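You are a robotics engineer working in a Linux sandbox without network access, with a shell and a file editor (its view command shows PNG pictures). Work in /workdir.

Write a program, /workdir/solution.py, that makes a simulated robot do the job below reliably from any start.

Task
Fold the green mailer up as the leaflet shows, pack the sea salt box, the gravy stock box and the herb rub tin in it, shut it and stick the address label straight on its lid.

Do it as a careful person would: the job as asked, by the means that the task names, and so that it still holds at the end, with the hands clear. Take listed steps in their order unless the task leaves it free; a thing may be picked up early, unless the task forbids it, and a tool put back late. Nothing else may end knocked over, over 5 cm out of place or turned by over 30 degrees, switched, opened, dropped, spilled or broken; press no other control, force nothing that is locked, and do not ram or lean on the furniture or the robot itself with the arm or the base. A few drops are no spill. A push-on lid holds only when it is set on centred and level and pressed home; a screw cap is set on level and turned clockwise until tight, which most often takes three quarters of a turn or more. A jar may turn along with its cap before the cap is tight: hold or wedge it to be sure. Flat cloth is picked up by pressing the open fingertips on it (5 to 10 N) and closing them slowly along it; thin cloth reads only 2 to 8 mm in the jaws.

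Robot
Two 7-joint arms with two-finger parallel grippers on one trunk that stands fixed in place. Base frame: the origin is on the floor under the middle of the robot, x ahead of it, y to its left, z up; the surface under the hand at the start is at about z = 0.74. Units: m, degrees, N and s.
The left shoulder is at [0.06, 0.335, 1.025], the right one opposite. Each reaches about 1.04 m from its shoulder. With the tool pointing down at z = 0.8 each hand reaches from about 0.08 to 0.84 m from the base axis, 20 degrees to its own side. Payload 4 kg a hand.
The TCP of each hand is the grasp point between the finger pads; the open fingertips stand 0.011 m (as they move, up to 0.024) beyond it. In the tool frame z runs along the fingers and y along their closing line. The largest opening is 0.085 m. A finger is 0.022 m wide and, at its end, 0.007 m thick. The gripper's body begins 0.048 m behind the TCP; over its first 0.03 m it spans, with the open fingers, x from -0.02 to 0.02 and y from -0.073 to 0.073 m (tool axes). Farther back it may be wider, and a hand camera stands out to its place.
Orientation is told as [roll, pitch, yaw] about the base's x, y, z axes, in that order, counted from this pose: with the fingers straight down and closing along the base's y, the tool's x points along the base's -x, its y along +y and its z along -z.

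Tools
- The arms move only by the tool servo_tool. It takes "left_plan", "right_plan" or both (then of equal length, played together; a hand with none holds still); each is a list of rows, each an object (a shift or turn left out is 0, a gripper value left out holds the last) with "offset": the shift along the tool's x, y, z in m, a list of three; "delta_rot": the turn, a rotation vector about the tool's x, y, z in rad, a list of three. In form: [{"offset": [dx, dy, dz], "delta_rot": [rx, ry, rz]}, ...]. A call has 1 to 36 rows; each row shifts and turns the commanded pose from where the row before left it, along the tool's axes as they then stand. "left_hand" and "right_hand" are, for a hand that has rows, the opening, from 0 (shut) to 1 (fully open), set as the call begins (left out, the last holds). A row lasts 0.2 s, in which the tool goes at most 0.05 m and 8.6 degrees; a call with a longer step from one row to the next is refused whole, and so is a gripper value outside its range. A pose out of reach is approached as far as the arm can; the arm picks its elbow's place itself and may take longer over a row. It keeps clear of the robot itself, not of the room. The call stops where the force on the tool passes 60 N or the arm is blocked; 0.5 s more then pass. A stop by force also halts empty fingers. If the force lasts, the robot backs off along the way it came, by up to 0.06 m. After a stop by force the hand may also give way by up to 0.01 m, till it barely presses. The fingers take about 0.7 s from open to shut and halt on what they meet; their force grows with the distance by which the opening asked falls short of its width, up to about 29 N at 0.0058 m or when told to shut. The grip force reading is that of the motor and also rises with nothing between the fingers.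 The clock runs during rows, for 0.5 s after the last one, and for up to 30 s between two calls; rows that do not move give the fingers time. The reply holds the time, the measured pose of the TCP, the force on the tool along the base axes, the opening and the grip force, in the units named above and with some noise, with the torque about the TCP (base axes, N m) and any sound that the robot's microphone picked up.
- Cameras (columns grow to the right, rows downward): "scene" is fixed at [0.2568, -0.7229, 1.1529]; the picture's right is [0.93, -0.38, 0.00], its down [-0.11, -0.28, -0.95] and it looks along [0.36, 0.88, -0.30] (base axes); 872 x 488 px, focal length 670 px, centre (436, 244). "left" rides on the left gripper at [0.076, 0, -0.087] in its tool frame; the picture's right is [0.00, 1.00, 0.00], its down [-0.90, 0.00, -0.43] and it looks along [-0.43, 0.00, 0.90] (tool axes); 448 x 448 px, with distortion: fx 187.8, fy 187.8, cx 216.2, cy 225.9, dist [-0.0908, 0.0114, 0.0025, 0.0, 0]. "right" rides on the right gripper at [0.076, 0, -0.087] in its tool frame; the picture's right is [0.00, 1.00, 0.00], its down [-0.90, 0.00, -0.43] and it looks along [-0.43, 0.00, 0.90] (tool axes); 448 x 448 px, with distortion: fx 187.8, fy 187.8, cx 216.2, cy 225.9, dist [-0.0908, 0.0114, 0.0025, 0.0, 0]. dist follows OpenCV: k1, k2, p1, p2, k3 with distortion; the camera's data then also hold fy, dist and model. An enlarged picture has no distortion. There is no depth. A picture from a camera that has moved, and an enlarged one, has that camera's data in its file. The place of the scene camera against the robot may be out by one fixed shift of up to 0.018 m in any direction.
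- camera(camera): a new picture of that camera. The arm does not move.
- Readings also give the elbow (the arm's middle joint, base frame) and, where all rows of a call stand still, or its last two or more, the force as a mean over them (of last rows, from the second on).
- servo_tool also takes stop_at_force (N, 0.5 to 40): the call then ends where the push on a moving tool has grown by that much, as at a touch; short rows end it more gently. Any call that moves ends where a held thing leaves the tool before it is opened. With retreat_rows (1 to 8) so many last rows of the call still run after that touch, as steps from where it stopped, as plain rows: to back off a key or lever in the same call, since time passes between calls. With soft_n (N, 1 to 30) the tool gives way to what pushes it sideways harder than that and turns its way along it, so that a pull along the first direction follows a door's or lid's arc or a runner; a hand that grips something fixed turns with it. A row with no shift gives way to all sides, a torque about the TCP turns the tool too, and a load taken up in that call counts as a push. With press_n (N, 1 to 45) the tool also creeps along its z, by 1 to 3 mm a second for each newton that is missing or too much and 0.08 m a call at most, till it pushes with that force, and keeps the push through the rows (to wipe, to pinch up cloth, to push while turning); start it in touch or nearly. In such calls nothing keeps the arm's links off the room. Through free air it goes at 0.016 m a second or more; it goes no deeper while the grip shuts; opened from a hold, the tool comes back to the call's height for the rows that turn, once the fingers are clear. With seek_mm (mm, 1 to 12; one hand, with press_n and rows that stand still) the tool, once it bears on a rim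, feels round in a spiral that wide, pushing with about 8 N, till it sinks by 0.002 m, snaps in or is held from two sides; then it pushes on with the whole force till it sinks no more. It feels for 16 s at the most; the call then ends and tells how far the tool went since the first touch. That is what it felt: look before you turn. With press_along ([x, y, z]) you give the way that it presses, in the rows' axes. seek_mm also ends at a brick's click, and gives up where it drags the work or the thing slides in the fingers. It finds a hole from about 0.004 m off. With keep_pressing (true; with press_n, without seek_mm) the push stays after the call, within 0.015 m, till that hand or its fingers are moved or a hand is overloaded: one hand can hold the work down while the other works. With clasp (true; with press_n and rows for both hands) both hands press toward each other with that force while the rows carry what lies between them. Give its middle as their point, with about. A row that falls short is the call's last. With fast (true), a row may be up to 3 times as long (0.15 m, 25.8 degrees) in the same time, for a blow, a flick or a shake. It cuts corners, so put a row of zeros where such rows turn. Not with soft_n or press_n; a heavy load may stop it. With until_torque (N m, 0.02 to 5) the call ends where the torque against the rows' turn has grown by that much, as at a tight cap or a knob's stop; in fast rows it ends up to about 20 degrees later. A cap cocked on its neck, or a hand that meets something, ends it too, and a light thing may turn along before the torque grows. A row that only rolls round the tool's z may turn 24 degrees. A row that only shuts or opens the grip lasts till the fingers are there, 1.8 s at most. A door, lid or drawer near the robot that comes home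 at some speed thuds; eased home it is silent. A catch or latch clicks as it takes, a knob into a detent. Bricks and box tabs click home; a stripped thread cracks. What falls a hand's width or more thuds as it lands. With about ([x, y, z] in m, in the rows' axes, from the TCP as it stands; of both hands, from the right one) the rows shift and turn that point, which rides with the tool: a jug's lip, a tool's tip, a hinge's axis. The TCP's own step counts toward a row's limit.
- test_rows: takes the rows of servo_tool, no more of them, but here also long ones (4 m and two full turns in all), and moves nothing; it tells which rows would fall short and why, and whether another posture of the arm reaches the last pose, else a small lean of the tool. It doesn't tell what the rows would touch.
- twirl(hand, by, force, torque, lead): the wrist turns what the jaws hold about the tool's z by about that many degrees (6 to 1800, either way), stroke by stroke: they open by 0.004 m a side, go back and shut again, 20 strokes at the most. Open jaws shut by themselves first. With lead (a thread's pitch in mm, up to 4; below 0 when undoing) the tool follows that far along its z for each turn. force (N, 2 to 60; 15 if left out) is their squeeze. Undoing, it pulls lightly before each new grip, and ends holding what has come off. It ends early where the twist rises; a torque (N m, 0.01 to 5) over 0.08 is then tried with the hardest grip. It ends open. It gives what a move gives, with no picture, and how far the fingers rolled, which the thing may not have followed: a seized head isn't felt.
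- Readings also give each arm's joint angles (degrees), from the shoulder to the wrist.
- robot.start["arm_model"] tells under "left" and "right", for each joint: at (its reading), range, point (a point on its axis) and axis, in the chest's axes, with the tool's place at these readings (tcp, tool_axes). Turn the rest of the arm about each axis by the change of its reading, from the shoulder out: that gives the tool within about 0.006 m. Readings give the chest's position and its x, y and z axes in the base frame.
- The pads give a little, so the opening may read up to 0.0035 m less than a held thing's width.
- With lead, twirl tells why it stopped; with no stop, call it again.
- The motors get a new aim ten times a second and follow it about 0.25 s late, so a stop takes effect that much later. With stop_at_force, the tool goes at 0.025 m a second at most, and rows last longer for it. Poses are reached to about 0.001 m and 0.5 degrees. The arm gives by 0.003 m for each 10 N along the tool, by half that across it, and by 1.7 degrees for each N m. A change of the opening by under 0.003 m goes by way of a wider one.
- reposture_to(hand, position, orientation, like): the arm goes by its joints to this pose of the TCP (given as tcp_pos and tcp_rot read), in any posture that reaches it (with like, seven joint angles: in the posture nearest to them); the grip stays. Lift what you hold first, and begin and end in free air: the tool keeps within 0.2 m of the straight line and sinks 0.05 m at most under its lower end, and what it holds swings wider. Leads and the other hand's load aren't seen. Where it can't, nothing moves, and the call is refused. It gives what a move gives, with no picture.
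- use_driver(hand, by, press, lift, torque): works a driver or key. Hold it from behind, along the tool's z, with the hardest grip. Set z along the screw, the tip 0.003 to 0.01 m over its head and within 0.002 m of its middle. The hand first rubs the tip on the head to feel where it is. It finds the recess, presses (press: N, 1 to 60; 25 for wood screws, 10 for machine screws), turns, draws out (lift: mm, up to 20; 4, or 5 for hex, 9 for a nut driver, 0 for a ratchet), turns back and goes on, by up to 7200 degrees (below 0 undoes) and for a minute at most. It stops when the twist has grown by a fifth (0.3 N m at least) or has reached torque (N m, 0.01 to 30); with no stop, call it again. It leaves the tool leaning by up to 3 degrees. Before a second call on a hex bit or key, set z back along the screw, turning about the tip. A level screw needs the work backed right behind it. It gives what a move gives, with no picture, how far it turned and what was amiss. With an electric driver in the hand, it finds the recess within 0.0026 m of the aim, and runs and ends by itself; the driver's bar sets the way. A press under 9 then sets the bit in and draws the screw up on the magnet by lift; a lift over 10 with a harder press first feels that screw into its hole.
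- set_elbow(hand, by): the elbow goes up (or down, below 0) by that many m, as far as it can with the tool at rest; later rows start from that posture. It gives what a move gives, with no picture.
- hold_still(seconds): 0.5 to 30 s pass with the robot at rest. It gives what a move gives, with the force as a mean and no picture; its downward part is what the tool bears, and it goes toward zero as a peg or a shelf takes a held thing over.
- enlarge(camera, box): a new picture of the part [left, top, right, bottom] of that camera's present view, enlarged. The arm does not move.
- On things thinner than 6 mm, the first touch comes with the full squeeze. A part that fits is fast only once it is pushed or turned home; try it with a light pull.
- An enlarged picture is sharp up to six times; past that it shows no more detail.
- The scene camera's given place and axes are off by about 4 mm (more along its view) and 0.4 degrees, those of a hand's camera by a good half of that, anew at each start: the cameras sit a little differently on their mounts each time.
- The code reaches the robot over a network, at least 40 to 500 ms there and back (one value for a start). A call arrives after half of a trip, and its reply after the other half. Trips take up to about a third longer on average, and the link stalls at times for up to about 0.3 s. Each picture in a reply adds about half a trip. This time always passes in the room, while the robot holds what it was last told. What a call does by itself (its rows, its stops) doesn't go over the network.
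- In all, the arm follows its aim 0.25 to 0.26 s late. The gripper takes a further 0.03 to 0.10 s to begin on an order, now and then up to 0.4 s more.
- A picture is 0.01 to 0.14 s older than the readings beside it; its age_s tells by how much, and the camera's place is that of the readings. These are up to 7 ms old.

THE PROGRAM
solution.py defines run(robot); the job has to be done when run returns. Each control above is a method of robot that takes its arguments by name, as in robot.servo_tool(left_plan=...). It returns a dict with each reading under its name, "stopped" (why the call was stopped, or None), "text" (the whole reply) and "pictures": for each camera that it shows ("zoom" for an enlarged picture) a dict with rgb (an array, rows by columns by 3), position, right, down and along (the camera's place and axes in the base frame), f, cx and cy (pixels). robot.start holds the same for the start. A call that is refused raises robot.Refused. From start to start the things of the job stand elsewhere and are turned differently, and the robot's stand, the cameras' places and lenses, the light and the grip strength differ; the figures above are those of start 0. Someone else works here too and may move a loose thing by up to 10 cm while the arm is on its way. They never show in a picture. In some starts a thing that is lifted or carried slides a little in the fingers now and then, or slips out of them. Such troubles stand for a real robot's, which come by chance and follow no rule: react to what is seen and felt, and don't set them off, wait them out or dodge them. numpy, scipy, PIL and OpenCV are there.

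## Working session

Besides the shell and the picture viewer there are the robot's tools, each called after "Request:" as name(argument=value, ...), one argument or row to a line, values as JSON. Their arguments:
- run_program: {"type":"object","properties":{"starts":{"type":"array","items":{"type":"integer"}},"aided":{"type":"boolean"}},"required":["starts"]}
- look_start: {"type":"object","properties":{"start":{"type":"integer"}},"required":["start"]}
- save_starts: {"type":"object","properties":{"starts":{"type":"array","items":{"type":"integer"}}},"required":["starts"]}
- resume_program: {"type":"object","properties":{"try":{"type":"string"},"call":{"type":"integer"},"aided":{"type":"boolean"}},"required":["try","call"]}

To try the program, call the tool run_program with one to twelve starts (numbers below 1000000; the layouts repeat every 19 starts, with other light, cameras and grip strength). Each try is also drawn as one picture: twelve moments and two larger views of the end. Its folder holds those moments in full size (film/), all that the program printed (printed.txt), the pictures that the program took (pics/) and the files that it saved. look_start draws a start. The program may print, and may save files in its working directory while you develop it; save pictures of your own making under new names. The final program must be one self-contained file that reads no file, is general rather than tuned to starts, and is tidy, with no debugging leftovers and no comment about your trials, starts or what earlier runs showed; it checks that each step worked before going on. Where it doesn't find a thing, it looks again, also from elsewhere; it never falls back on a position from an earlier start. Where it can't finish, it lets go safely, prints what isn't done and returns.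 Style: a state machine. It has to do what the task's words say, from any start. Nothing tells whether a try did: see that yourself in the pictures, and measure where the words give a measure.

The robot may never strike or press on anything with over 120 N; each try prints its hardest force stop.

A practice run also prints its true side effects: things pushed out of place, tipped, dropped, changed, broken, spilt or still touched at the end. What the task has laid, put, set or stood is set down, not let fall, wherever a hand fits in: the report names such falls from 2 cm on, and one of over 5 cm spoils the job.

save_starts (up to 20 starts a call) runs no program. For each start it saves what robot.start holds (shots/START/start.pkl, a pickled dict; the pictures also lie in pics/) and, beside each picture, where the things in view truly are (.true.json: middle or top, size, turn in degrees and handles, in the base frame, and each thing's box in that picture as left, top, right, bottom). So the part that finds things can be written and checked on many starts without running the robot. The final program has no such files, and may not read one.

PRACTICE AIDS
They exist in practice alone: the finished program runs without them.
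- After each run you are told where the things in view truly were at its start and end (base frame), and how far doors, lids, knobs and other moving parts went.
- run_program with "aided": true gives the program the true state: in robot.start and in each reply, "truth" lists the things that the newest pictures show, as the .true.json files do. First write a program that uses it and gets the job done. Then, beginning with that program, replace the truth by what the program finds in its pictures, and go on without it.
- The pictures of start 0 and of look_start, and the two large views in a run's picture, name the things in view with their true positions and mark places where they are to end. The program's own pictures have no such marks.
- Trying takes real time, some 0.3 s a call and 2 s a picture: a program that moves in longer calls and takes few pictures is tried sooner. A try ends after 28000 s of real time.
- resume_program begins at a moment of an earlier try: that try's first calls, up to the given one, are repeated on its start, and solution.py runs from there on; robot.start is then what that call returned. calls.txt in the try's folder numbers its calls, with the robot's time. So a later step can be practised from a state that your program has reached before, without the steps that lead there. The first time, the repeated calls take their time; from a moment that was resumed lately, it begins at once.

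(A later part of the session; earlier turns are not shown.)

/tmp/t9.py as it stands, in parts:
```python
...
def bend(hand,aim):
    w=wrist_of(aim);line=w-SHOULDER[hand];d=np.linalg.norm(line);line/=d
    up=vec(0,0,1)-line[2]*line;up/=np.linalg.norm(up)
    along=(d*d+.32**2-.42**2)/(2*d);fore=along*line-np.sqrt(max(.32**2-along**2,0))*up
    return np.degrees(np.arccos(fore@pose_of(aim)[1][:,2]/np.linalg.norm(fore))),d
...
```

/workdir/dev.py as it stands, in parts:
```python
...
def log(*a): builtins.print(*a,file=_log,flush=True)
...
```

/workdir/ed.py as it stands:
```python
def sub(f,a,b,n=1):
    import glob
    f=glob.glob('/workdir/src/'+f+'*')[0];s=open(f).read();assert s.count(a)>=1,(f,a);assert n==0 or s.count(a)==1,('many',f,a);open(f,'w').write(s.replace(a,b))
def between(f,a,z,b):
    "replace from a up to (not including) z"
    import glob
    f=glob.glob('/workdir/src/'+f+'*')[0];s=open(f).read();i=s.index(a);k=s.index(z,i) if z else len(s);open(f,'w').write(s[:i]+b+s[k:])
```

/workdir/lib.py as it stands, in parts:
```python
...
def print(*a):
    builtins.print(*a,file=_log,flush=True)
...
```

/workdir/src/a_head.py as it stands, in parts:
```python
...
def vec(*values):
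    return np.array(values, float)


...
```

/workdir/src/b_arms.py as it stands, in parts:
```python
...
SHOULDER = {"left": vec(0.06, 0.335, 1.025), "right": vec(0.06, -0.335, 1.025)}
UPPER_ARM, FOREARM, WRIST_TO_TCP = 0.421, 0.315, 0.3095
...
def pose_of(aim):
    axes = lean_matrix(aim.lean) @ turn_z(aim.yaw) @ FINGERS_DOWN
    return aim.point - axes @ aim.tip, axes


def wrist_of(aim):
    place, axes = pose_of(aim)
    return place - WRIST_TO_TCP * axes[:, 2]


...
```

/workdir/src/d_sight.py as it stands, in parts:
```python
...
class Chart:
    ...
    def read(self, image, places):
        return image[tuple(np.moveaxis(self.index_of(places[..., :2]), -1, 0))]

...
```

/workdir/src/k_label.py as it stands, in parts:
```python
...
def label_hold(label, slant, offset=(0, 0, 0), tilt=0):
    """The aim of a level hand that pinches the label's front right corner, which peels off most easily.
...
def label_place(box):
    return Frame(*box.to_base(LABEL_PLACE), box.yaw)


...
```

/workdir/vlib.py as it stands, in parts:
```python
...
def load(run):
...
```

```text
truly, at the end (base frame, m): green mailer middle [0.435, 0.106, 0.741], turned -90.0 degrees; sea salt box middle [0.436, 0.161, 0.752], turned 178.0 degrees; gravy stock box middle [0.438, 0.105, 0.751], turned -180.0 degrees; address label middle [0.436, 0.073, 0.814], turned -89.0 degrees; green mailer left wall top middle [0.435, 0.201, 0.815], turned to 77.0 degrees (shut 90.0, open 0.0); green mailer left lid wing middle [0.437, 0.193, 0.785], turned to 89.5 degrees (shut 90.0, open 0.0); green mailer left inner wall middle [0.435, 0.197, 0.78], turned to 102.3 degrees (shut 90.0, open 0.0); green mailer left outer wall middle [0.435, 0.204, 0.778], turned to 89.8 degrees (shut 90.0, open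 0.0); green mailer right wall top middle [0.435, 0.011, 0.815], turned to 83.8 degrees (shut 90.0, open 0.0); green mailer lid middle [0.436, 0.106, 0.812], turned to 91.4 degrees (shut 90.0, open 0.0); green mailer left front ear middle [0.399, 0.201, 0.779], turned to 89.5 degrees (shut 90.0, open 0.0); green mailer back wall middle [0.494, 0.106, 0.778], turned to 90.9 degrees (shut 90.0, open 0.0); green mailer right lid wing middle [0.437, 0.019, 0.785], turned to 89.2 degrees (shut 90.0, open 0.0); green mailer right outer wall middle [0.435, 0.007, 0.778], turned to 89.7 degrees (shut 90.0, open 0.0); label feeder middle [0.617, -0.263, 0.777], turned -85.0 degrees; green mailer right inner wall middle [0.435, 0.015, 0.779], turned to 95.6 degrees (shut 90.0, open 0.0)
truly, parts that move: green mailer right wall top turns from 90 (shut) to 0 (open) degrees: 0 at the start, 0 to 99.3 on the way, 83.8 at the end; green mailer right outer wall turns from 90 (shut) to 0 (open) degrees: -0 at the start, -0 to 90.5 on the way, 89.7 at the end; green mailer right inner wall turns from 90 (shut) to 0 (open) degrees: 0 at the start, 0 to 120.1 on the way, 95.6 at the end; green mailer right front ear turns from 90 (shut) to 0 (open) degrees: -0 at the start, -41.6 to 166.4 on the way, 89.8 at the end; green mailer right back ear turns from 90 (shut) to 0 (open) degrees: 0 at the start, -75.6 to 165.9 on the way, 89.5 at the end; green mailer left inner wall turns from 90 (shut) to 0 (open) degrees: 0 at the start, 0 to 119 on the way, 102.3 at the end; green mailer front wall turns from 90 (shut) to 0 (open) degrees: -0 at the start, -0 to 152.9 on the way, 83.5 at the end; green mailer back wall turns from 90 (shut) to 0 (open) degrees: -0 at the start, -0 to 162.1 on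 the way, 90.9 at the end
Could not pack the gravy stock box: the gravy stock box slipped out of the hand.
The mailer is folded, packed, shut and labelled.

start 34: the program ran to its end; ended at 869 s after 424 calls; force stops 0; side effects: none; picture: runs/067_start34/film.png
truly, at the start (base frame, m): green mailer middle [0.491, 0.055, 0.741], turned -78.0 degrees; sea salt box middle [0.466, 0.453, 0.749], turned 35.0 degrees; green mailer inside top [0.495, 0.056, 0.743], turned -78.0 degrees; gravy stock box middle [0.615, 0.319, 0.748], turned -159.0 degrees; herb rub tin middle [0.768, 0.376, 0.749], turned -111.0 degrees; address label middle [0.647, -0.315, 0.815], turned -107.0 degrees; green mailer right wall top middle [0.526, -0.116, 0.741], turned to 0.0 degrees (shut 90.0, open 0.0); green mailer right inner wall middle [0.534, -0.155, 0.741], turned to 0.0 degrees (shut 90.0, open 0.0); green mailer right outer wall middle [0.518, -0.077, 0.741], turned to -0.0 degrees (shut 90.0, open 0.0); green mailer right back ear middle [0.608, -0.045, 0.741], turned to 0.0 degrees (shut 90.0, open 0.0); green mailer right front ear middle [0.423, -0.083, 0.741], turned to -0.0 degrees (shut 90.0, open 0.0); green mailer right lid wing middle [0.7, -0.019, 0.741], turned to 0.0 degrees (shut 90.0, open 0.0); green mailer back wall middle [0.585, 0.074, 0.741], turned to -0.0 degrees (shut 90.0, open 0.0); green mailer front wall middle [0.398, 0.036, 0.741], turned to -0.0 degrees (shut 90.0, open 0.0); green mailer left inner wall middle [0.448, 0.265, 0.741], turned to 0.0 degrees (shut 90.0, open 0.0); label feeder middle [0.683, -0.326, 0.777], turned -107.0 degrees
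truly, at the end (base frame, m): address label middle [0.462, 0.014, 0.814], turned -84.0 degrees; green mailer right wall top middle [0.461, -0.05, 0.815], turned to 84.7 degrees (shut 90.0, open 0.0); green mailer left wall top middle [0.452, 0.14, 0.815], turned to 80.9 degrees (shut 90.0, open 0.0); green mailer right lid wing middle [0.463, -0.042, 0.785], turned to 89.2 degrees (shut 90.0, open 0.0); green mailer right outer wall middle [0.461, -0.053, 0.778], turned to 89.6 degrees (shut 90.0, open 0.0); green mailer right inner wall middle [0.461, -0.046, 0.779], turned to 94.7 degrees (shut 90.0, open 0.0); green mailer left lid wing middle [0.455, 0.132, 0.785], turned to 89.2 degrees (shut 90.0, open 0.0); green mailer left outer wall middle [0.452, 0.143, 0.778], turned to 89.7 degrees (shut 90.0, open 0.0); green mailer left inner wall middle [0.452, 0.136, 0.78], turned to 98.5 degrees (shut 90.0, open 0.0); green mailer lid middle [0.458, 0.045, 0.812], turned to 92.2 degrees (shut 90.0, open 0.0); green mailer back wall middle [0.515, 0.048, 0.778], turned to 90.1 degrees (shut 90.0, open 0.0); green mailer front wall middle [0.397, 0.042, 0.778], turned to 89.5 degrees (shut 90.0, open 0.0); label feeder middle [0.683, -0.326, 0.777], turned -107.0 degrees
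truly, parts that move: green mailer right wall top turns from 90 (shut) to 0 (open) degrees: 0 at the start, 0 to 99.7 on the way, 84.7 at the end; green mailer right inner wall turns from 90 (shut) to 0 (open) degrees: 0 at the start, 0 to 103.9 on the way, 94.7 at the end; green mailer right outer wall turns from 90 (shut) to 0 (open) degrees: -0 at the start, -0 to 90.4 on the way, 89.6 at the end; green mailer right back ear turns from 90 (shut) to 0 (open) degrees: 0 at the start, -76 to 166.3 on the way, 89.5 at the end; green mailer right front ear turns from 90 (shut) to 0 (open) degrees: -0 at the start, -49.5 to 165 on the way, 89.5 at the end; green mailer right lid wing turns from 90 (shut) to 0 (open) degrees: 0 at the start, 0 to 170 on the way, 89.2 at the end; green mailer back wall turns from 90 (shut) to 0 (open) degrees: -0 at the start, -0 to 162.1 on the way, 90.1 at the end; green mailer front wall turns from 90 (shut) to 0 (open) degrees: -0 at the start, -0 to 155.2 on the way, 89.5 at the end
The mailer is folded, packed, shut and labelled.

start 35: the program ran to its end; ended at 897 s after 432 calls; force stops 0; side effects: none; picture: runs/067_start35/film.png
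truly, at the start (base frame, m): green mailer middle [0.518, 0.01, 0.741], turned -94.0 degrees; sea salt box middle [0.378, 0.234, 0.749], turned -21.0 degrees; green mailer inside top [0.522, 0.01, 0.743], turned -94.0 degrees; gravy stock box middle [0.689, 0.361, 0.748], turned 57.0 degrees; herb rub tin middle [0.572, 0.444, 0.749], turned 95.0 degrees; address label middle [0.551, -0.327, 0.815], turned -123.0 degrees; green mailer left inner wall middle [0.531, 0.224, 0.741], turned to 0.0 degrees (shut 90.0, open 0.0); green mailer left wall top middle [0.529, 0.184, 0.741], turned to 0.0 degrees (shut 90.0, open 0.0); green mailer left outer wall middle [0.526, 0.145, 0.741], turned to -0.0 degrees (shut 90.0, open 0.0); green mailer left front ear middle [0.432, 0.137, 0.741], turned to -0.0 degrees (shut 90.0, open 0.0); green mailer left back ear middle [0.62, 0.125, 0.741], turned to 0.0 degrees (shut 90.0, open 0.0); green mailer right front ear middle [0.417, -0.106, 0.741], turned to -0.0 degrees (shut 90.0, open 0.0); green mailer right outer wall middle [0.51, -0.125, 0.741], turned to -0.0 degrees (shut 90.0, open 0.0); green mailer front wall middle [0.423, 0.016, 0.741], turned to -0.0 degrees (shut 90.0, open 0.0); green mailer right wall top middle [0.507, -0.165, 0.741], turned to 0.0 degrees (shut 90.0, open 0.0); green mailer right inner wall middle [0.505, -0.204, 0.741], turned to 0.0 degrees (shut 90.0, open 0.0)
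truly, at the end (base frame, m): green mailer middle [0.442, 0.047, 0.741], turned -88.0 degrees; address label middle [0.446, 0.017, 0.814], turned -89.0 degrees; green mailer right wall top middle [0.446, -0.048, 0.815], turned to 86.0 degrees (shut 90.0, open 0.0); green mailer left wall top middle [0.438, 0.143, 0.815], turned to 80.9 degrees (shut 90.0, open 0.0); green mailer right lid wing middle [0.447, -0.039, 0.785], turned to 90.3 degrees (shut 90.0, open 0.0); green mailer right outer wall middle [0.446, -0.051, 0.778], turned to 89.6 degrees (shut 90.0, open 0.0); green mailer right inner wall middle [0.446, -0.044, 0.779], turned to 93.5 degrees (shut 90.0, open 0.0); green mailer left lid wing middle [0.44, 0.134, 0.785], turned to 90.4 degrees (shut 90.0, open 0.0); green mailer left outer wall middle [0.438, 0.146, 0.778], turned to 89.7 degrees (shut 90.0, open 0.0); green mailer left inner wall middle [0.438, 0.139, 0.78], turned to 98.4 degrees (shut 90.0, open 0.0); green mailer lid middle [0.442, 0.047, 0.812], turned to 91.3 degrees (shut 90.0, open 0.0); green mailer back wall middle [0.5, 0.05, 0.778], turned to 91.0 degrees (shut 90.0, open 0.0); label feeder middle [0.582, -0.347, 0.777], turned -123.0 degrees; green mailer front wall middle [0.383, 0.045, 0.778], turned to 89.2 degrees (shut 90.0, open 0.0)
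truly, parts that move: green mailer left inner wall turns from 90 (shut) to 0 (open) degrees: 0 at the start, 0 to 107.1 on the way, 98.4 at the end; green mailer left wall top turns from 90 (shut) to 0 (open) degrees: 0 at the start, -0.5 to 99.5 on the way, 80.9 at the end; green mailer left outer wall turns from 90 (shut) to 0 (open) degrees: -0 at the start, -0 to 90.3 on the way, 89.7 at the end; green mailer left front ear turns from 90 (shut) to 0 (open) degrees: -0 at the start, -49.2 to 168.8 on the way, 89.5 at the end; green mailer left back ear turns from 90 (shut) to 0 (open) degrees: 0 at the start, -75.9 to 168.8 on the way, 89.5 at the end; green mailer right front ear turns from 90 (shut) to 0 (open) degrees: -0 at the start, -49.2 to 166.8 on the way, 89.5 at the end; green mailer right outer wall turns from 90 (shut) to 0 (open) degrees: -0 at the start, -0 to 90.3 on the way, 89.6 at the end; green mailer front wall turns from 90 (shut) to 0 (open) degrees: -0 at the start, -0 to 155.1 on the way, 89.2 at the end
The mailer is folded, packed, shut and labelled.

start 36: the program ran to its end; ended at 824 s after 477 calls; force stops 0; side effects: none; picture: runs/067_start36/film.png
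truly, at the start (base frame, m): green mailer middle [0.431, -0.027, 0.741], turned -106.0 degrees; sea salt box middle [0.462, 0.327, 0.749], turned 31.0 degrees; green mailer inside top [0.435, -0.028, 0.743], turned -106.0 degrees; gravy stock box middle [0.622, 0.177, 0.748], turned 160.0 degrees; herb rub tin middle [0.685, 0.289, 0.749], turned -159.0 degrees; address label middle [0.591, -0.462, 0.815], turned -80.0 degrees; green mailer right back ear middle [0.489, -0.17, 0.741], turned to 0.0 degrees (shut 90.0, open 0.0); green mailer right lid wing middle [0.582, -0.189, 0.741], turned to 0.0 degrees (shut 90.0, open 0.0); green mailer back wall middle [0.523, -0.053, 0.741], turned to -0.0 degrees (shut 90.0, open 0.0); green mailer lid middle [0.614, -0.079, 0.741], turned to -0.0 degrees (shut 90.0, open 0.0); green mailer right outer wall middle [0.394, -0.157, 0.741], turned to -0.0 degrees (shut 90.0, open 0.0); green mailer right wall top middle [0.383, -0.195, 0.741], turned to 0.0 degrees (shut 90.0, open 0.0); green mailer tuck flap middle [0.7, -0.104, 0.741], turned to -0.0 degrees (shut 90.0, open 0.0); green mailer right inner wall middle [0.373, -0.233, 0.741], turned to 0.0 degrees (shut 90.0, open 0.0); green mailer left inner wall middle [0.49, 0.179, 0.741], turned to 0.0 degrees (shut 90.0, open 0.0); green mailer left back ear middle [0.555, 0.064, 0.741], turned to 0.0 degrees (shut 90.0, open 0.0)
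truly, at the end (base frame, m): address label middle [0.542, 0.071, 0.814], turned -91.0 degrees; green mailer left wall top middle [0.543, 0.194, 0.815], turned to 80.7 degrees (shut 90.0, open 0.0); green mailer left lid wing middle [0.545, 0.186, 0.785], turned to 89.2 degrees (shut 90.0, open 0.0); green mailer right wall top middle [0.543, 0.003, 0.815], turned to 83.0 degrees (shut 90.0, open 0.0); green mailer left outer wall middle [0.543, 0.197, 0.778], turned to 89.7 degrees (shut 90.0, open 0.0); green mailer left inner wall middle [0.543, 0.19, 0.78], turned to 98.7 degrees (shut 90.0, open 0.0); green mailer lid middle [0.544, 0.098, 0.812], turned to 91.8 degrees (shut 90.0, open 0.0); green mailer right outer wall middle [0.543, 0.0, 0.778], turned to 89.7 degrees (shut 90.0, open 0.0); green mailer right lid wing middle [0.546, 0.011, 0.785], turned to 89.2 degrees (shut 90.0, open 0.0); green mailer right inner wall middle [0.543, 0.007, 0.779], turned to 96.4 degrees (shut 90.0, open 0.0); green mailer front wall middle [0.484, 0.098, 0.778], turned to 89.2 degrees (shut 90.0, open 0.0); green mailer tuck flap middle [0.487, 0.098, 0.777], turned to 87.8 degrees (shut 90.0, open 0.0); green mailer back wall middle [0.602, 0.098, 0.778], turned to 90.5 degrees (shut 90.0, open 0.0); label feeder middle [0.627, -0.456, 0.777], turned -80.0 degrees
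truly, parts that move: green mailer right back ear turns from 90 (shut) to 0 (open) degrees: 0 at the start, -76.3 to 164.4 on the way, 89.5 at the end; green mailer right lid wing turns from 90 (shut) to 0 (open) degrees: 0 at the start, 0 to 172 on the way, 89.2 at the end; green mailer back wall turns from 90 (shut) to 0 (open) degrees: -0 at the start, -0 to 162.3 on the way, 90.5 at the end; green mailer lid turns from 90 (shut) to 0 (open) degrees: -0 at the start, -19.7 to 91.8 on the way, 91.8 at the end; green mailer right outer wall turns from 90 (shut) to 0 (open) degrees: -0 at the start, -0 to 90.5 on the way, 89.7 at the end; green mailer right wall top turns from 90 (shut) to 0 (open) degrees: 0 at the start, 0 to 99.4 on the way, 83 at the end; green mailer tuck flap turns from 90 (shut) to 0 (open) degrees: -0 at the start, -0 to 116.3 on the way, 87.8 at the end; green mailer right inner wall turns from 90 (shut) to 0 (open) degrees: 0 at the start, 0 to 120.1 on the way, 96.4 at the end
The mailer is folded, packed, shut and labelled.

start 27: the program ran to its end; ended at 830 s after 503 calls; force stops 0; side effects: none; picture: runs/067_start27/film.png
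truly, at the start (base frame, m): green mailer middle [0.543, 0.122, 0.741], turned -84.0 degrees; sea salt box middle [0.47, 0.452, 0.749], turned -162.0 degrees; green mailer inside top [0.547, 0.122, 0.743], turned -84.0 degrees; gravy stock box middle [0.641, 0.392, 0.748], turned 119.0 degrees; herb rub tin middle [0.747, 0.399, 0.749], turned 120.0 degrees; address label middle [0.745, -0.177, 0.815], turned -54.0 degrees; green mailer right front ear middle [0.461, -0.008, 0.741], turned to -0.0 degrees (shut 90.0, open 0.0); green mailer right wall top middle [0.56, -0.052, 0.741], turned to 0.0 degrees (shut 90.0, open 0.0); green mailer right outer wall middle [0.556, -0.012, 0.741], turned to -0.0 degrees (shut 90.0, open 0.0); green mailer right inner wall middle [0.563, -0.091, 0.741], turned to 0.0 degrees (shut 90.0, open 0.0); green mailer front wall middle [0.448, 0.113, 0.741], turned to 0.0 degrees (shut 90.0, open 0.0); green mailer right back ear middle [0.648, 0.01, 0.741], turned to 0.0 degrees (shut 90.0, open 0.0); green mailer left inner wall middle [0.522, 0.335, 0.741], turned to 0.0 degrees (shut 90.0, open 0.0); green mailer left front ear middle [0.437, 0.234, 0.741], turned to -0.0 degrees (shut 90.0, open 0.0); green mailer left wall top middle [0.526, 0.296, 0.741], turned to 0.0 degrees (shut 90.0, open 0.0); green mailer back wall middle [0.638, 0.131, 0.741], turned to -0.0 degrees (shut 90.0, open 0.0)
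truly, at the end (base frame, m): green mailer middle [0.524, 0.137, 0.741], turned -90.0 degrees; green mailer inside top [0.528, 0.137, 0.743], turned -90.0 degrees; address label middle [0.526, 0.106, 0.814], turned -90.0 degrees; green mailer left wall top middle [0.524, 0.232, 0.815], turned to 79.5 degrees (shut 90.0, open 0.0); green mailer left lid wing middle [0.526, 0.223, 0.785], turned to 91.8 degrees (shut 90.0, open 0.0); green mailer lid middle [0.525, 0.137, 0.812], turned to 91.4 degrees (shut 90.0, open 0.0); green mailer left inner wall middle [0.524, 0.228, 0.78], turned to 99.8 degrees (shut 90.0, open 0.0); green mailer left outer wall middle [0.524, 0.235, 0.778], turned to 89.7 degrees (shut 90.0, open 0.0); green mailer left front ear middle [0.491, 0.232, 0.777], turned to 89.5 degrees (shut 90.0, open 0.0); green mailer left back ear middle [0.556, 0.232, 0.776], turned to 89.5 degrees (shut 90.0, open 0.0); green mailer right wall top middle [0.524, 0.041, 0.815], turned to 83.8 degrees (shut 90.0, open 0.0); green mailer front wall middle [0.464, 0.136, 0.778], turned to 88.6 degrees (shut 90.0, open 0.0); green mailer tuck flap middle [0.468, 0.136, 0.777], turned to 88.3 degrees (shut 90.0, open 0.0); green mailer back wall middle [0.583, 0.137, 0.778], turned to 91.0 degrees (shut 90.0, open 0.0); green mailer right outer wall middle [0.524, 0.038, 0.778], turned to 89.7 degrees (shut 90.0, open 0.0); green mailer right lid wing middle [0.526, 0.049, 0.785], turned to 89.2 degrees (shut 90.0, open 0.0)
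truly, parts that move: green mailer right front ear turns from 90 (shut) to 0 (open) degrees: -0 at the start, -44.2 to 169.3 on the way, 89.5 at the end; green mailer right wall top turns from 90 (shut) to 0 (open) degrees: 0 at the start, 0 to 99.1 on the way, 83.8 at the end; green mailer right outer wall turns from 90 (shut) to 0 (open) degrees: -0 at the start, -0 to 90.5 on the way, 89.7 at the end; green mailer right inner wall turns from 90 (shut) to 0 (open) degrees: 0 at the start, 0 to 119.4 on the way, 95.6 at the end; green mailer front wall turns from 90 (shut) to 0 (open) degrees: 0 at the start, 0 to 153.8 on the way, 88.6 at the end; green mailer right back ear turns from 90 (shut) to 0 (open) degrees: 0 at the start, -74.6 to 169.4 on the way, 89.5 at the end; green mailer left inner wall turns from 90 (shut) to 0 (open) degrees: 0 at the start, 0 to 109.9 on the way, 99.8 at the end; green mailer left front ear turns from 90 (shut) to 0 (open) degrees: -0 at the start, -44.2 to 172 on the way, 89.5 at the end
Could not crease the back wall: the card's edge could not be caught.
The mailer is folded, packed, shut and labelled.

start 19: the program ran to its end; ended at 730 s after 429 calls; force stops 0; side effects: none; picture: runs/067_start19/film.png
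truly, at the start (base frame, m): green mailer middle [0.474, 0.119, 0.741], turned -81.0 degrees; sea salt box middle [0.483, 0.575, 0.749], turned -89.0 degrees; green mailer inside top [0.478, 0.119, 0.743], turned -81.0 degrees; gravy stock box middle [0.614, 0.458, 0.748], turned 16.0 degrees; herb rub tin middle [0.524, 0.415, 0.749], turned 77.0 degrees; address label middle [0.693, -0.25, 0.815], turned -96.0 degrees; green mailer right front ear middle [0.401, -0.016, 0.741], turned to -0.0 degrees (shut 90.0, open 0.0); green mailer front wall middle [0.38, 0.103, 0.741], turned to -0.0 degrees (shut 90.0, open 0.0); green mailer right outer wall middle [0.496, -0.015, 0.741], turned to -0.0 degrees (shut 90.0, open 0.0); green mailer right wall top middle [0.502, -0.054, 0.741], turned to 0.0 degrees (shut 90.0, open 0.0); green mailer right inner wall middle [0.508, -0.093, 0.741], turned to 0.0 degrees (shut 90.0, open 0.0); green mailer left front ear middle [0.362, 0.223, 0.741], turned to -0.0 degrees (shut 90.0, open 0.0); green mailer right back ear middle [0.586, 0.014, 0.741], turned to 0.0 degrees (shut 90.0, open 0.0); green mailer left inner wall middle [0.44, 0.33, 0.741], turned to 0.0 degrees (shut 90.0, open 0.0); green mailer back wall middle [0.569, 0.134, 0.741], turned to -0.0 degrees (shut 90.0, open 0.0); green mailer left outer wall middle [0.453, 0.252, 0.741], turned to -0.0 degrees (shut 90.0, open 0.0)
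truly, at the end (base frame, m): green mailer middle [0.454, 0.057, 0.741], turned -90.0 degrees; address label middle [0.455, 0.027, 0.814], turned -89.0 degrees; green mailer right wall top middle [0.454, -0.038, 0.815], turned to 84.8 degrees (shut 90.0, open 0.0); green mailer left wall top middle [0.454, 0.152, 0.815], turned to 80.8 degrees (shut 90.0, open 0.0); green mailer right lid wing middle [0.455, -0.03, 0.785], turned to 89.2 degrees (shut 90.0, open 0.0); green mailer left lid wing middle [0.456, 0.145, 0.785], turned to 89.3 degrees (shut 90.0, open 0.0); green mailer right outer wall middle [0.454, -0.041, 0.778], turned to 89.6 degrees (shut 90.0, open 0.0); green mailer left outer wall middle [0.454, 0.156, 0.778], turned to 89.7 degrees (shut 90.0, open 0.0); green mailer left inner wall middle [0.454, 0.149, 0.78], turned to 98.6 degrees (shut 90.0, open 0.0); green mailer right inner wall middle [0.454, -0.034, 0.779], turned to 94.6 degrees (shut 90.0, open 0.0); green mailer lid middle [0.454, 0.057, 0.812], turned to 91.3 degrees (shut 90.0, open 0.0); green mailer back wall middle [0.512, 0.057, 0.778], turned to 91.0 degrees (shut 90.0, open 0.0); green mailer tuck flap middle [0.398, 0.057, 0.777], turned to 88.4 degrees (shut 90.0, open 0.0); green mailer front wall middle [0.395, 0.057, 0.778], turned to 89.2 degrees (shut 90.0, open 0.0); label feeder middle [0.73, -0.254, 0.777], turned -96.0 degrees
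truly, parts that move: green mailer right front ear turns from 90 (shut) to 0 (open) degrees: -0 at the start, -42.4 to 166.8 on the way, 89.5 at the end; green mailer front wall turns from 90 (shut) to 0 (open) degrees: -0 at the start, -0 to 153.2 on the way, 89.2 at the end; green mailer right outer wall turns from 90 (shut) to 0 (open) degrees: -0 at the start, -0 to 90.3 on the way, 89.6 at the end; green mailer right wall top turns from 90 (shut) to 0 (open) degrees: 0 at the start, 0 to 99.5 on the way, 84.8 at the end; green mailer right inner wall turns from 90 (shut) to 0 (open) degrees: 0 at the start, 0 to 111.1 on the way, 94.6 at the end; green mailer left front ear turns from 90 (shut) to 0 (open) degrees: -0 at the start, -42.4 to 172 on the way, 89.5 at the end; green mailer right back ear turns from 90 (shut) to 0 (open) degrees: 0 at the start, -75.4 to 167.2 on the way, 89.5 at the end; green mailer left inner wall turns from 90 (shut) to 0 (open) degrees: 0 at the start, 0 to 110.3 on the way, 98.6 at the end
The mailer is folded, packed, shut and labelled.

start 20: the program ran to its end; ended at 806 s after 493 calls; force stops 0; side effects: none; picture: runs/067_start20/film.png
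truly, at the start (base frame, m): green mailer middle [0.569, 0.026, 0.741], turned -122.0 degrees; sea salt box middle [0.58, 0.273, 0.749], turned 98.0 degrees; green mailer inside top [0.573, 0.024, 0.743], turned -122.0 degrees; gravy stock box middle [0.56, 0.386, 0.748], turned 72.0 degrees; herb rub tin middle [0.879, 0.314, 0.749], turned 19.0 degrees; address label middle [0.599, -0.37, 0.815], turned -56.0 degrees; green mailer right outer wall middle [0.498, -0.089, 0.741], turned to -0.0 degrees (shut 90.0, open 0.0); green mailer right back ear middle [0.585, -0.127, 0.741], turned to 0.0 degrees (shut 90.0, open 0.0); green mailer right wall top middle [0.477, -0.123, 0.741], turned to 0.0 degrees (shut 90.0, open 0.0); green mailer right inner wall middle [0.456, -0.156, 0.741], turned to 0.0 degrees (shut 90.0, open 0.0); green mailer right front ear middle [0.425, -0.028, 0.741], turned to -0.0 degrees (shut 90.0, open 0.0); green mailer back wall middle [0.65, -0.025, 0.741], turned to -0.0 degrees (shut 90.0, open 0.0); green mailer right lid wing middle [0.67, -0.171, 0.741], turned to 0.0 degrees (shut 90.0, open 0.0); green mailer left front ear middle [0.553, 0.178, 0.741], turned to -0.0 degrees (shut 90.0, open 0.0); green mailer front wall middle [0.488, 0.076, 0.741], turned to 0.0 degrees (shut 90.0, open 0.0); green mailer lid middle [0.73, -0.074, 0.741], turned to -0.0 degrees (shut 90.0, open 0.0)
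truly, at the end (base frame, m): green mailer middle [0.582, 0.081, 0.741], turned -90.0 degrees; address label middle [0.6, -0.369, 0.815], turned -56.0 degrees; green mailer left wall top middle [0.581, 0.176, 0.815], turned to 82.8 degrees (shut 90.0, open 0.0); green mailer right wall top middle [0.582, -0.015, 0.815], turned to 85.3 degrees (shut 90.0, open 0.0); label feeder middle [0.629, -0.349, 0.777], turned -56.0 degrees; green mailer left outer wall middle [0.581, 0.179, 0.778], turned to 89.7 degrees (shut 90.0, open 0.0); green mailer right outer wall middle [0.582, -0.018, 0.778], turned to 89.6 degrees (shut 90.0, open 0.0); green mailer left inner wall middle [0.581, 0.172, 0.779], turned to 96.6 degrees (shut 90.0, open 0.0); green mailer right inner wall middle [0.582, -0.011, 0.779], turned to 94.1 degrees (shut 90.0, open 0.0); green mailer right lid wing middle [0.584, -0.007, 0.785], turned to 89.2 degrees (shut 90.0, open 0.0); green mailer lid middle [0.582, 0.081, 0.812], turned to 91.2 degrees (shut 90.0, open 0.0); green mailer tuck flap middle [0.525, 0.08, 0.777], turned to 88.4 degrees (shut 90.0, open 0.0); green mailer front wall middle [0.522, 0.08, 0.778], turned to 89.3 degrees (shut 90.0, open 0.0); green mailer back wall middle [0.64, 0.081, 0.778], turned to 91.0 degrees (shut 90.0, open 0.0)
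truly, parts that move: green mailer right outer wall turns from 90 (shut) to 0 (open) degrees: -0 at the start, -0 to 90.5 on the way, 89.6 at the end; green mailer right back ear turns from 90 (shut) to 0 (open) degrees: 0 at the start, -73.3 to 167.1 on the way, 89.5 at the end; green mailer right wall top turns from 90 (shut) to 0 (open) degrees: 0 at the start, 0 to 99.7 on the way, 85.3 at the end; green mailer right inner wall turns from 90 (shut) to 0 (open) degrees: 0 at the start, 0 to 119.1 on the way, 94.1 at the end; green mailer right front ear turns from 90 (shut) to 0 (open) degrees: -0 at the start, -38.6 to 164.6 on the way, 89.5 at the end; green mailer back wall turns from 90 (shut) to 0 (open) degrees: -0 at the start, -0 to 161.8 on the way, 91 at the end; green mailer right lid wing turns from 90 (shut) to 0 (open) degrees: 0 at the start, 0 to 170.1 on the way, 89.2 at the end; green mailer left front ear turns from 90 (shut) to 0 (open) degrees: -0 at the start, -38.6 to 171.7 on the way, 89.5 at the end
Could not lay the label on the lid: the right hand could not reach its aim.
Could not lay the label on the lid: the right hand could not reach its aim.
Could not lay the label on the lid: the right hand could not reach its aim.
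Not done: lay the label on the lid; press the label down.
```

```bash
cd /workdir; grep -E 'plan|>>|clasped|slid|TROUBLE|^   at|BAD' runs/067_start26/log.txt | cut -c1-230; grep slide runs/067_start26/joints.txt | tail -22 | cut -c1-90 | head -14; echo; awk '/== bring/,0' runs/067_start20/log.txt | cut -c1-220 | head -40
```

```text
== slide the blank to the table's edge #18 t26 real59
  plan z0.7400 at [537,71] 154.2 goal [432,60] 32
   clasped #41 l[160,90,0] F[4,0,2] o0 r[-161,90,0] F[-4,0,0] o0
   slid #42 l[161,90,0] F[3,0,-1] o0 r[-161,89,1] F[-4,0,0] o0
   >> 43 left hand out of reach, approached as far as the arm can: row 3 (row 3: the arm would meet the other arm; short by 0.003 m and 0.0 degrees)
TROUBLE the left hand could not reach its aim
   at #44 l[168,91,24] F[0,-1,0] o0 [54,40,5,103,-6,38,-53] r[-170,90,27] F[0,0,0] o0 [34,70,20,32,-20,76,-15] box[-1,-1,2] y-360 t0 
   >> 50 left hand out of reach, approached as far as the arm can: row 5 (row 5: the arm would meet the other arm; short by 0.014 m and 0.0 degrees)
== slide the blank to the table's edge #50 t69 real182
   >> 51 left hand out of reach, approached as far as the arm can: row 1 (row 1: the arm would meet the other arm; short by 0.029 m and 0.0 degrees)
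TROUBLE the left hand could not reach its aim
   at #52 l[168,91,85] F[0,0,0] o15 [53,34,5,100,-4,47,-55] r[-168,92,155] F[-1,0,0] o15 [34,60,20,33,-18,82,-15] box[-1,-1,2] y-360 t0 
   >> 57 left hand out of reach, approached as far as the arm can: row 4 (row 4: the arm would meet the other arm; short by 0.005 m and 0.0 degrees)
== slide the blank to the table's edge #57 t77 real204
   >> 58 left hand out of reach, approached as far as the arm can: row 1 (row 1: the arm would meet the other arm; short by 0.038 m and 0.0 degrees)
TROUBLE the left hand could not reach its aim
   at #59 l[167,91,137] F[-1,0,0] o30 [54,29,5,96,-3,55,-56] r[-160,94,242] F[1,1,-1] o30 [35,53,22,32,-19,86,-15] box[-1,-1,2] y-360 t0 
34 servo [19,49,34,87,-32,54,-95] 1.30 [26,21,28,89,-10,72,3] 1.42 slide the blank to the 
35 servo [21,42,38,81,-27,66,-99] 1.33 [26,21,28,89,-10,72,3] 1.42 slide the blank to the 
36 servo [42,33,-1,116,1,32,-18] 1.38 [33,60,27,58,-25,67,-35] 1.23 slide the blank to the
40 servo [42,37,-1,117,1,26,-18] 1.36 [33,62,26,59,-26,64,-34] 1.22 slide the blank to the
41 servo [41,38,-1,115,1,27,-18] 1.35 [34,61,26,62,-26,62,-34] 1.23 slide the blank to the
42 servo [52,43,5,102,-7,36,-52] 1.33 [34,73,20,32,-20,77,-16] 1.14 slide the blank to the
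43 servo [54,40,5,103,-6,38,-53] 1.35 [34,70,20,32,-20,76,-15] 1.16 slide the blank to the
46 servo [54,40,5,103,-6,38,-53] 1.35 [34,70,20,32,-20,76,-15] 1.16 slide the blank to the
47 servo [54,40,5,103,-6,38,-53] 1.35 [34,65,20,32,-19,81,-15] 1.20 slide the blank to the
48 servo [54,40,5,103,-6,38,-53] 1.35 [34,62,20,32,-18,82,-15] 1.22 slide the blank to the
49 servo [54,40,5,103,-6,38,-53] 1.35 [34,62,20,32,-18,82,-15] 1.22 slide the blank to the
50 servo [53,34,4,100,-4,46,-55] 1.38 [34,62,20,32,-18,82,-15] 1.22 slide the blank to the
51 servo [53,34,5,100,-4,47,-55] 1.37 [34,60,20,33,-18,82,-15] 1.24 slide the blank to the
54 servo [53,34,5,100,-4,47,-55] 1.37 [34,60,20,33,-18,82,-15] 1.24 slide the blank to the

== bring the mailer within reach of the label #397 t684 real1400
  loc #402 s0.80 n1 e[1,0],-0.0 moved[0,-1]
  saw addre #402 ('[599,-370,816]', -56, 'box', '[422,79]') ('e', '[0,0]', np.float64(0.2)) False
  loc #407 s0.70 n1 e[1,-2],-0.1 moved[0,-1]
   clasped #409 l[-111,0,49] F[-4,1,0] o0 r[110,0,51] F[4,0,1] o0
   slid #410 l[-111,0,49] F[-3,1,-1] o0 r[110,-1,50] F[3,-1,2] o0
  loc #416 s0.82 n1 e[0,0],0.1 moved[-1,-1]
  saw addre #416 ('[599,-371,816]', -56, 'box', '[451,16]') ('e', '[0,-1]', np.float64(0.2)) False
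== peel the label #416 t706 real1433
  saw addre #421 ('[599,-370,816]', -56, 'box', '[451,16]') ('e', '[0,0]', np.float64(0.2)) False
   label 1.00 [1,0,0] 0.1 #424
   pinched #426 l[246,-24,206] F[0,-1,0] o85 r[496,3,76] F[-1,1,0] o0
   lifted #427 l[245,-24,207] F[0,0,-1] o85 r[496,4,91] F[-1,1,2] o0
   peeled #428 l[245,-24,206] F[1,1,0] o85 r[508,-15,178] F[0,-1,-1] o1
   label 0.00 [2,0,0] 0.3 #430
== lay the label on the lid #430 t723 real1457
  loc #435 s0.69 n1 e[0,0],-0.1 moved[0,0]
   >> 436 right hand out of reach, approached as far as the arm can: row 5 (row 5: joint 5 at its end (1 is at the shoulder); short by 0.007 m and 0.0 degrees)
TROUBLE the right hand could not reach its aim
   at #437 l[-96,2,198] F[0,0,-1] o85 [9,35,2,78,-17,66,-90] r[56,-34,135] F[0,0,0] o1 [38,56,6,137,-175,89,103] box[0,0,1] y0 t0 B=91 F=89 L=91 T=88 lbe~90 lfe~90 rbe~90 rfe~90 lo=90 lt=83 li=97 ro=90 rt=85 ri=94 lw=89 
  loc #447 s0.64 n1 e[0,0],-0.1 moved[0,0]
== lay the label on the lid #447 t741 real1492
  loc #452 s0.67 n1 e[0,0],-0.0 moved[0,0]
   >> 453 right hand out of reach, approached as far as the arm can: row 4 (row 4: joint 5 at its end (1 is at the shoulder); short by 0.006 m and 0.0 degrees)
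TROUBLE the right hand could not reach its aim
   at #454 l[-97,2,217] F[0,0,0] o85 [9,34,3,77,-18,69,-70] r[56,-33,136] F[0,0,1] o1 [54,59,28,137,-175,90,84] box[0,0,1] y0 t0 B=91 F=89 L=91 T=88 lbe~90 lfe~90 rbe~90 rfe=90 lo=90 lt=83 li=97 ro=90 rt=85 ri=94 lw=89 r
  loc #464 s0.66 n1 e[0,0],-0.1 moved[0,0]
== lay the label on the lid #464 t757 real1523
  loc #469 s0.68 n1 e[0,0],-0.1 moved[0,0]
   >> 470 right hand out of reach, approached as far as the arm can: row 4 (row 4: joint 5 at its end (1 is at the shoulder); short by 0.008 m and 0.0 degrees)
TROUBLE the right hand could not reach its aim
   at #471 l[-98,3,236] F[0,1,0] o85 [6,33,-3,74,-14,72,-54] r[55,-33,138] F[0,1,1] o1 [61,62,37,138,-175,90,75] box[0,0,1] y0 t0 B=91 F=89 L=91 T=88 lbe~90 lfe~90 rbe~90 rfe~90 lo=90 lt=83 li=97 ro=90 rt=85 ri=94 lw=89 
  loc #493 s0.65 n1 e[0,0],0.3 moved[0,0]
```

```bash
cd /workdir && python3 - <<'E'
from ed import *
between('b_','def wrist_bend','def within_reach','''def wrist_angles(hand, aim):
    """With the elbow as high as it goes: how far the forearm has to twist, and the wrist to bend."""
    line = wrist_of(aim) - SHOULDER[hand]
    distance = np.linalg.norm(line)
    line /= distance
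    across = np.cross(vec(0, 0, 1), line) / np.hypot(*line[:2])
    along = np.clip((distance ** 2 + FOREARM ** 2 - UPPER_ARM ** 2) / (2 * distance * FOREARM), -1, 1)
    forearm = along * line - np.sqrt(1 - along ** 2) * np.cross(line, across)
    inward, aside, ahead = np.array([np.cross(across, forearm), across, forearm]) @ pose_of(aim)[1][:, 2]
    return np.degrees([np.arctan2(abs(aside), inward), np.arctan2(np.hypot(inward, aside), ahead)])


''')
E
cat > /tmp/t13.py <<'E'
exec(open('/workdir/vlib.py').read())
for run in sorted(glob.glob('/workdir/runs/06[457]_start*')):
    m=[l for l in open(run+'/log.txt') if l.startswith('== lay the')]
    if not m: continue
    n=int(m[0].split('#')[1].split()[0]);d=pickle.load(open(f'{run}/state_{n}.pkl','rb'))
    aims=[label_hold(label_place(d['box']),d['slant'],(0,0,w),22) for w in (.09,0)]
    J=np.array([json.loads(x.split()[4]) for x in open(run+'/joints.txt') if 'lay the' in x])[1:7]
    print(run[-11:],d['slant'],d['box'].origin[:2].round(3),*[wrist_angles('right',a).round() for a in aims],round(np.linalg.norm(wrist_of(aims[0])-SHOULDER['right']),3),'J4',J[:,3].max(),'J5',J[:,4].min(),J[:,4].max(),'J6',J[:,5].min(),J[:,5].max(),'J7',J[:,6].max())
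E
python3 /tmp/t13.py
```

```text
/064_start1 45 [0.572 0.095] [172.  78.] [172.  91.] 0.289 J4 137 J5 -171 -170 J6 79 92 J7 114
064_start13 80 [0.395 0.15 ] [121.  67.] [126.  75.] 0.292 J4 136 J5 -135 -132 J6 42 53 J7 128
/064_start5 80 [0.439 0.121] [114.  65.] [119.  72.] 0.315 J4 132 J5 -122 -118 J6 41 49 J7 117
/065_start0 80 [0.455 0.058] [103.  67.] [109.  71.] 0.313 J4 133 J5 -108 16 J6 38 59 J7 119
065_start11 80 [ 0.437 -0.002] [93. 68.] [98. 70.] 0.295 J4 134 J5 -38 -33 J6 -8 0 J7 53
065_start17 65 [ 0.53  -0.012] [112.  69.] [117.  75.] 0.3 J4 134 J5 -118 -114 J6 46 49 J7 121
065_start18 85 [ 0.414 -0.005] [88. 68.] [94. 68.] 0.294 J4 134 J5 -88 -81 J6 28 31 J7 103
/065_start2 85 [0.388 0.047] [98. 68.] [104.  71.] 0.276 J4 138 J5 -106 -102 J6 33 36 J7 117
/065_start4 80 [0.445 0.053] [101.  67.] [107.  71.] 0.308 J4 132 J5 -105 -100 J6 44 45 J7 107
/065_start8 40 [0.526 0.163] [164.  79.] [164.  90.] 0.303 J4 134 J5 -7 7 J6 -101 -98 J7 2
/065_start9 80 [0.438 0.032] [98. 68.] [104.  70.] 0.3 J4 134 J5 -103 -96 J6 36 38 J7 108
067_start19 80 [0.454 0.057] [106.  67.] [112.  72.] 0.3 J4 134 J5 -113 -107 J6 45 49 J7 111
067_start20 40 [0.582 0.081] [177.  82.] [177.  95.] 0.286 J4 138 J5 -175 -175 J6 83 89 J7 103
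067_start22 80 [0.438 0.093] [110.  66.] [116.  72.] 0.303 J4 134 J5 -115 -109 J6 49 52 J7 110
067_start25 70 [0.487 0.081] [125.  68.] [129.  77.] 0.289 J4 136 J5 -134 -127 J6 50 56 J7 124
067_start27 40 [0.524 0.137] [167.  83.] [167.  95.] 0.282 J4 137 J5 -9 8 J6 -102 -99 J7 -3
067_start29 55 [0.52  0.129] [161.  74.] [162.  88.] 0.282 J4 138 J5 -165 -161 J6 70 82 J7 125
067_start31 80 [0.441 0.1  ] [113.  66.] [118.  73.] 0.301 J4 134 J5 -123 -119 J6 40 46 J7 118
067_start33 80 [0.433 0.106] [116.  67.] [121.  74.] 0.294 J4 136 J5 -122 -117 J6 49 54 J7 113
067_start34 80 [0.456 0.047] [98. 67.] [104.  70.] 0.322 J4 130 J5 -99 -93 J6 45 46 J7 100
067_start35 85 [0.442 0.046] [93. 67.] [99. 69.] 0.329 J4 128 J5 -89 -85 J6 25 26 J7 96
067_start36 55 [0.542 0.099] [153.  73.] [154.  86.] 0.287 J4 136 J5 -159 -153 J6 64 75 J7 131
```

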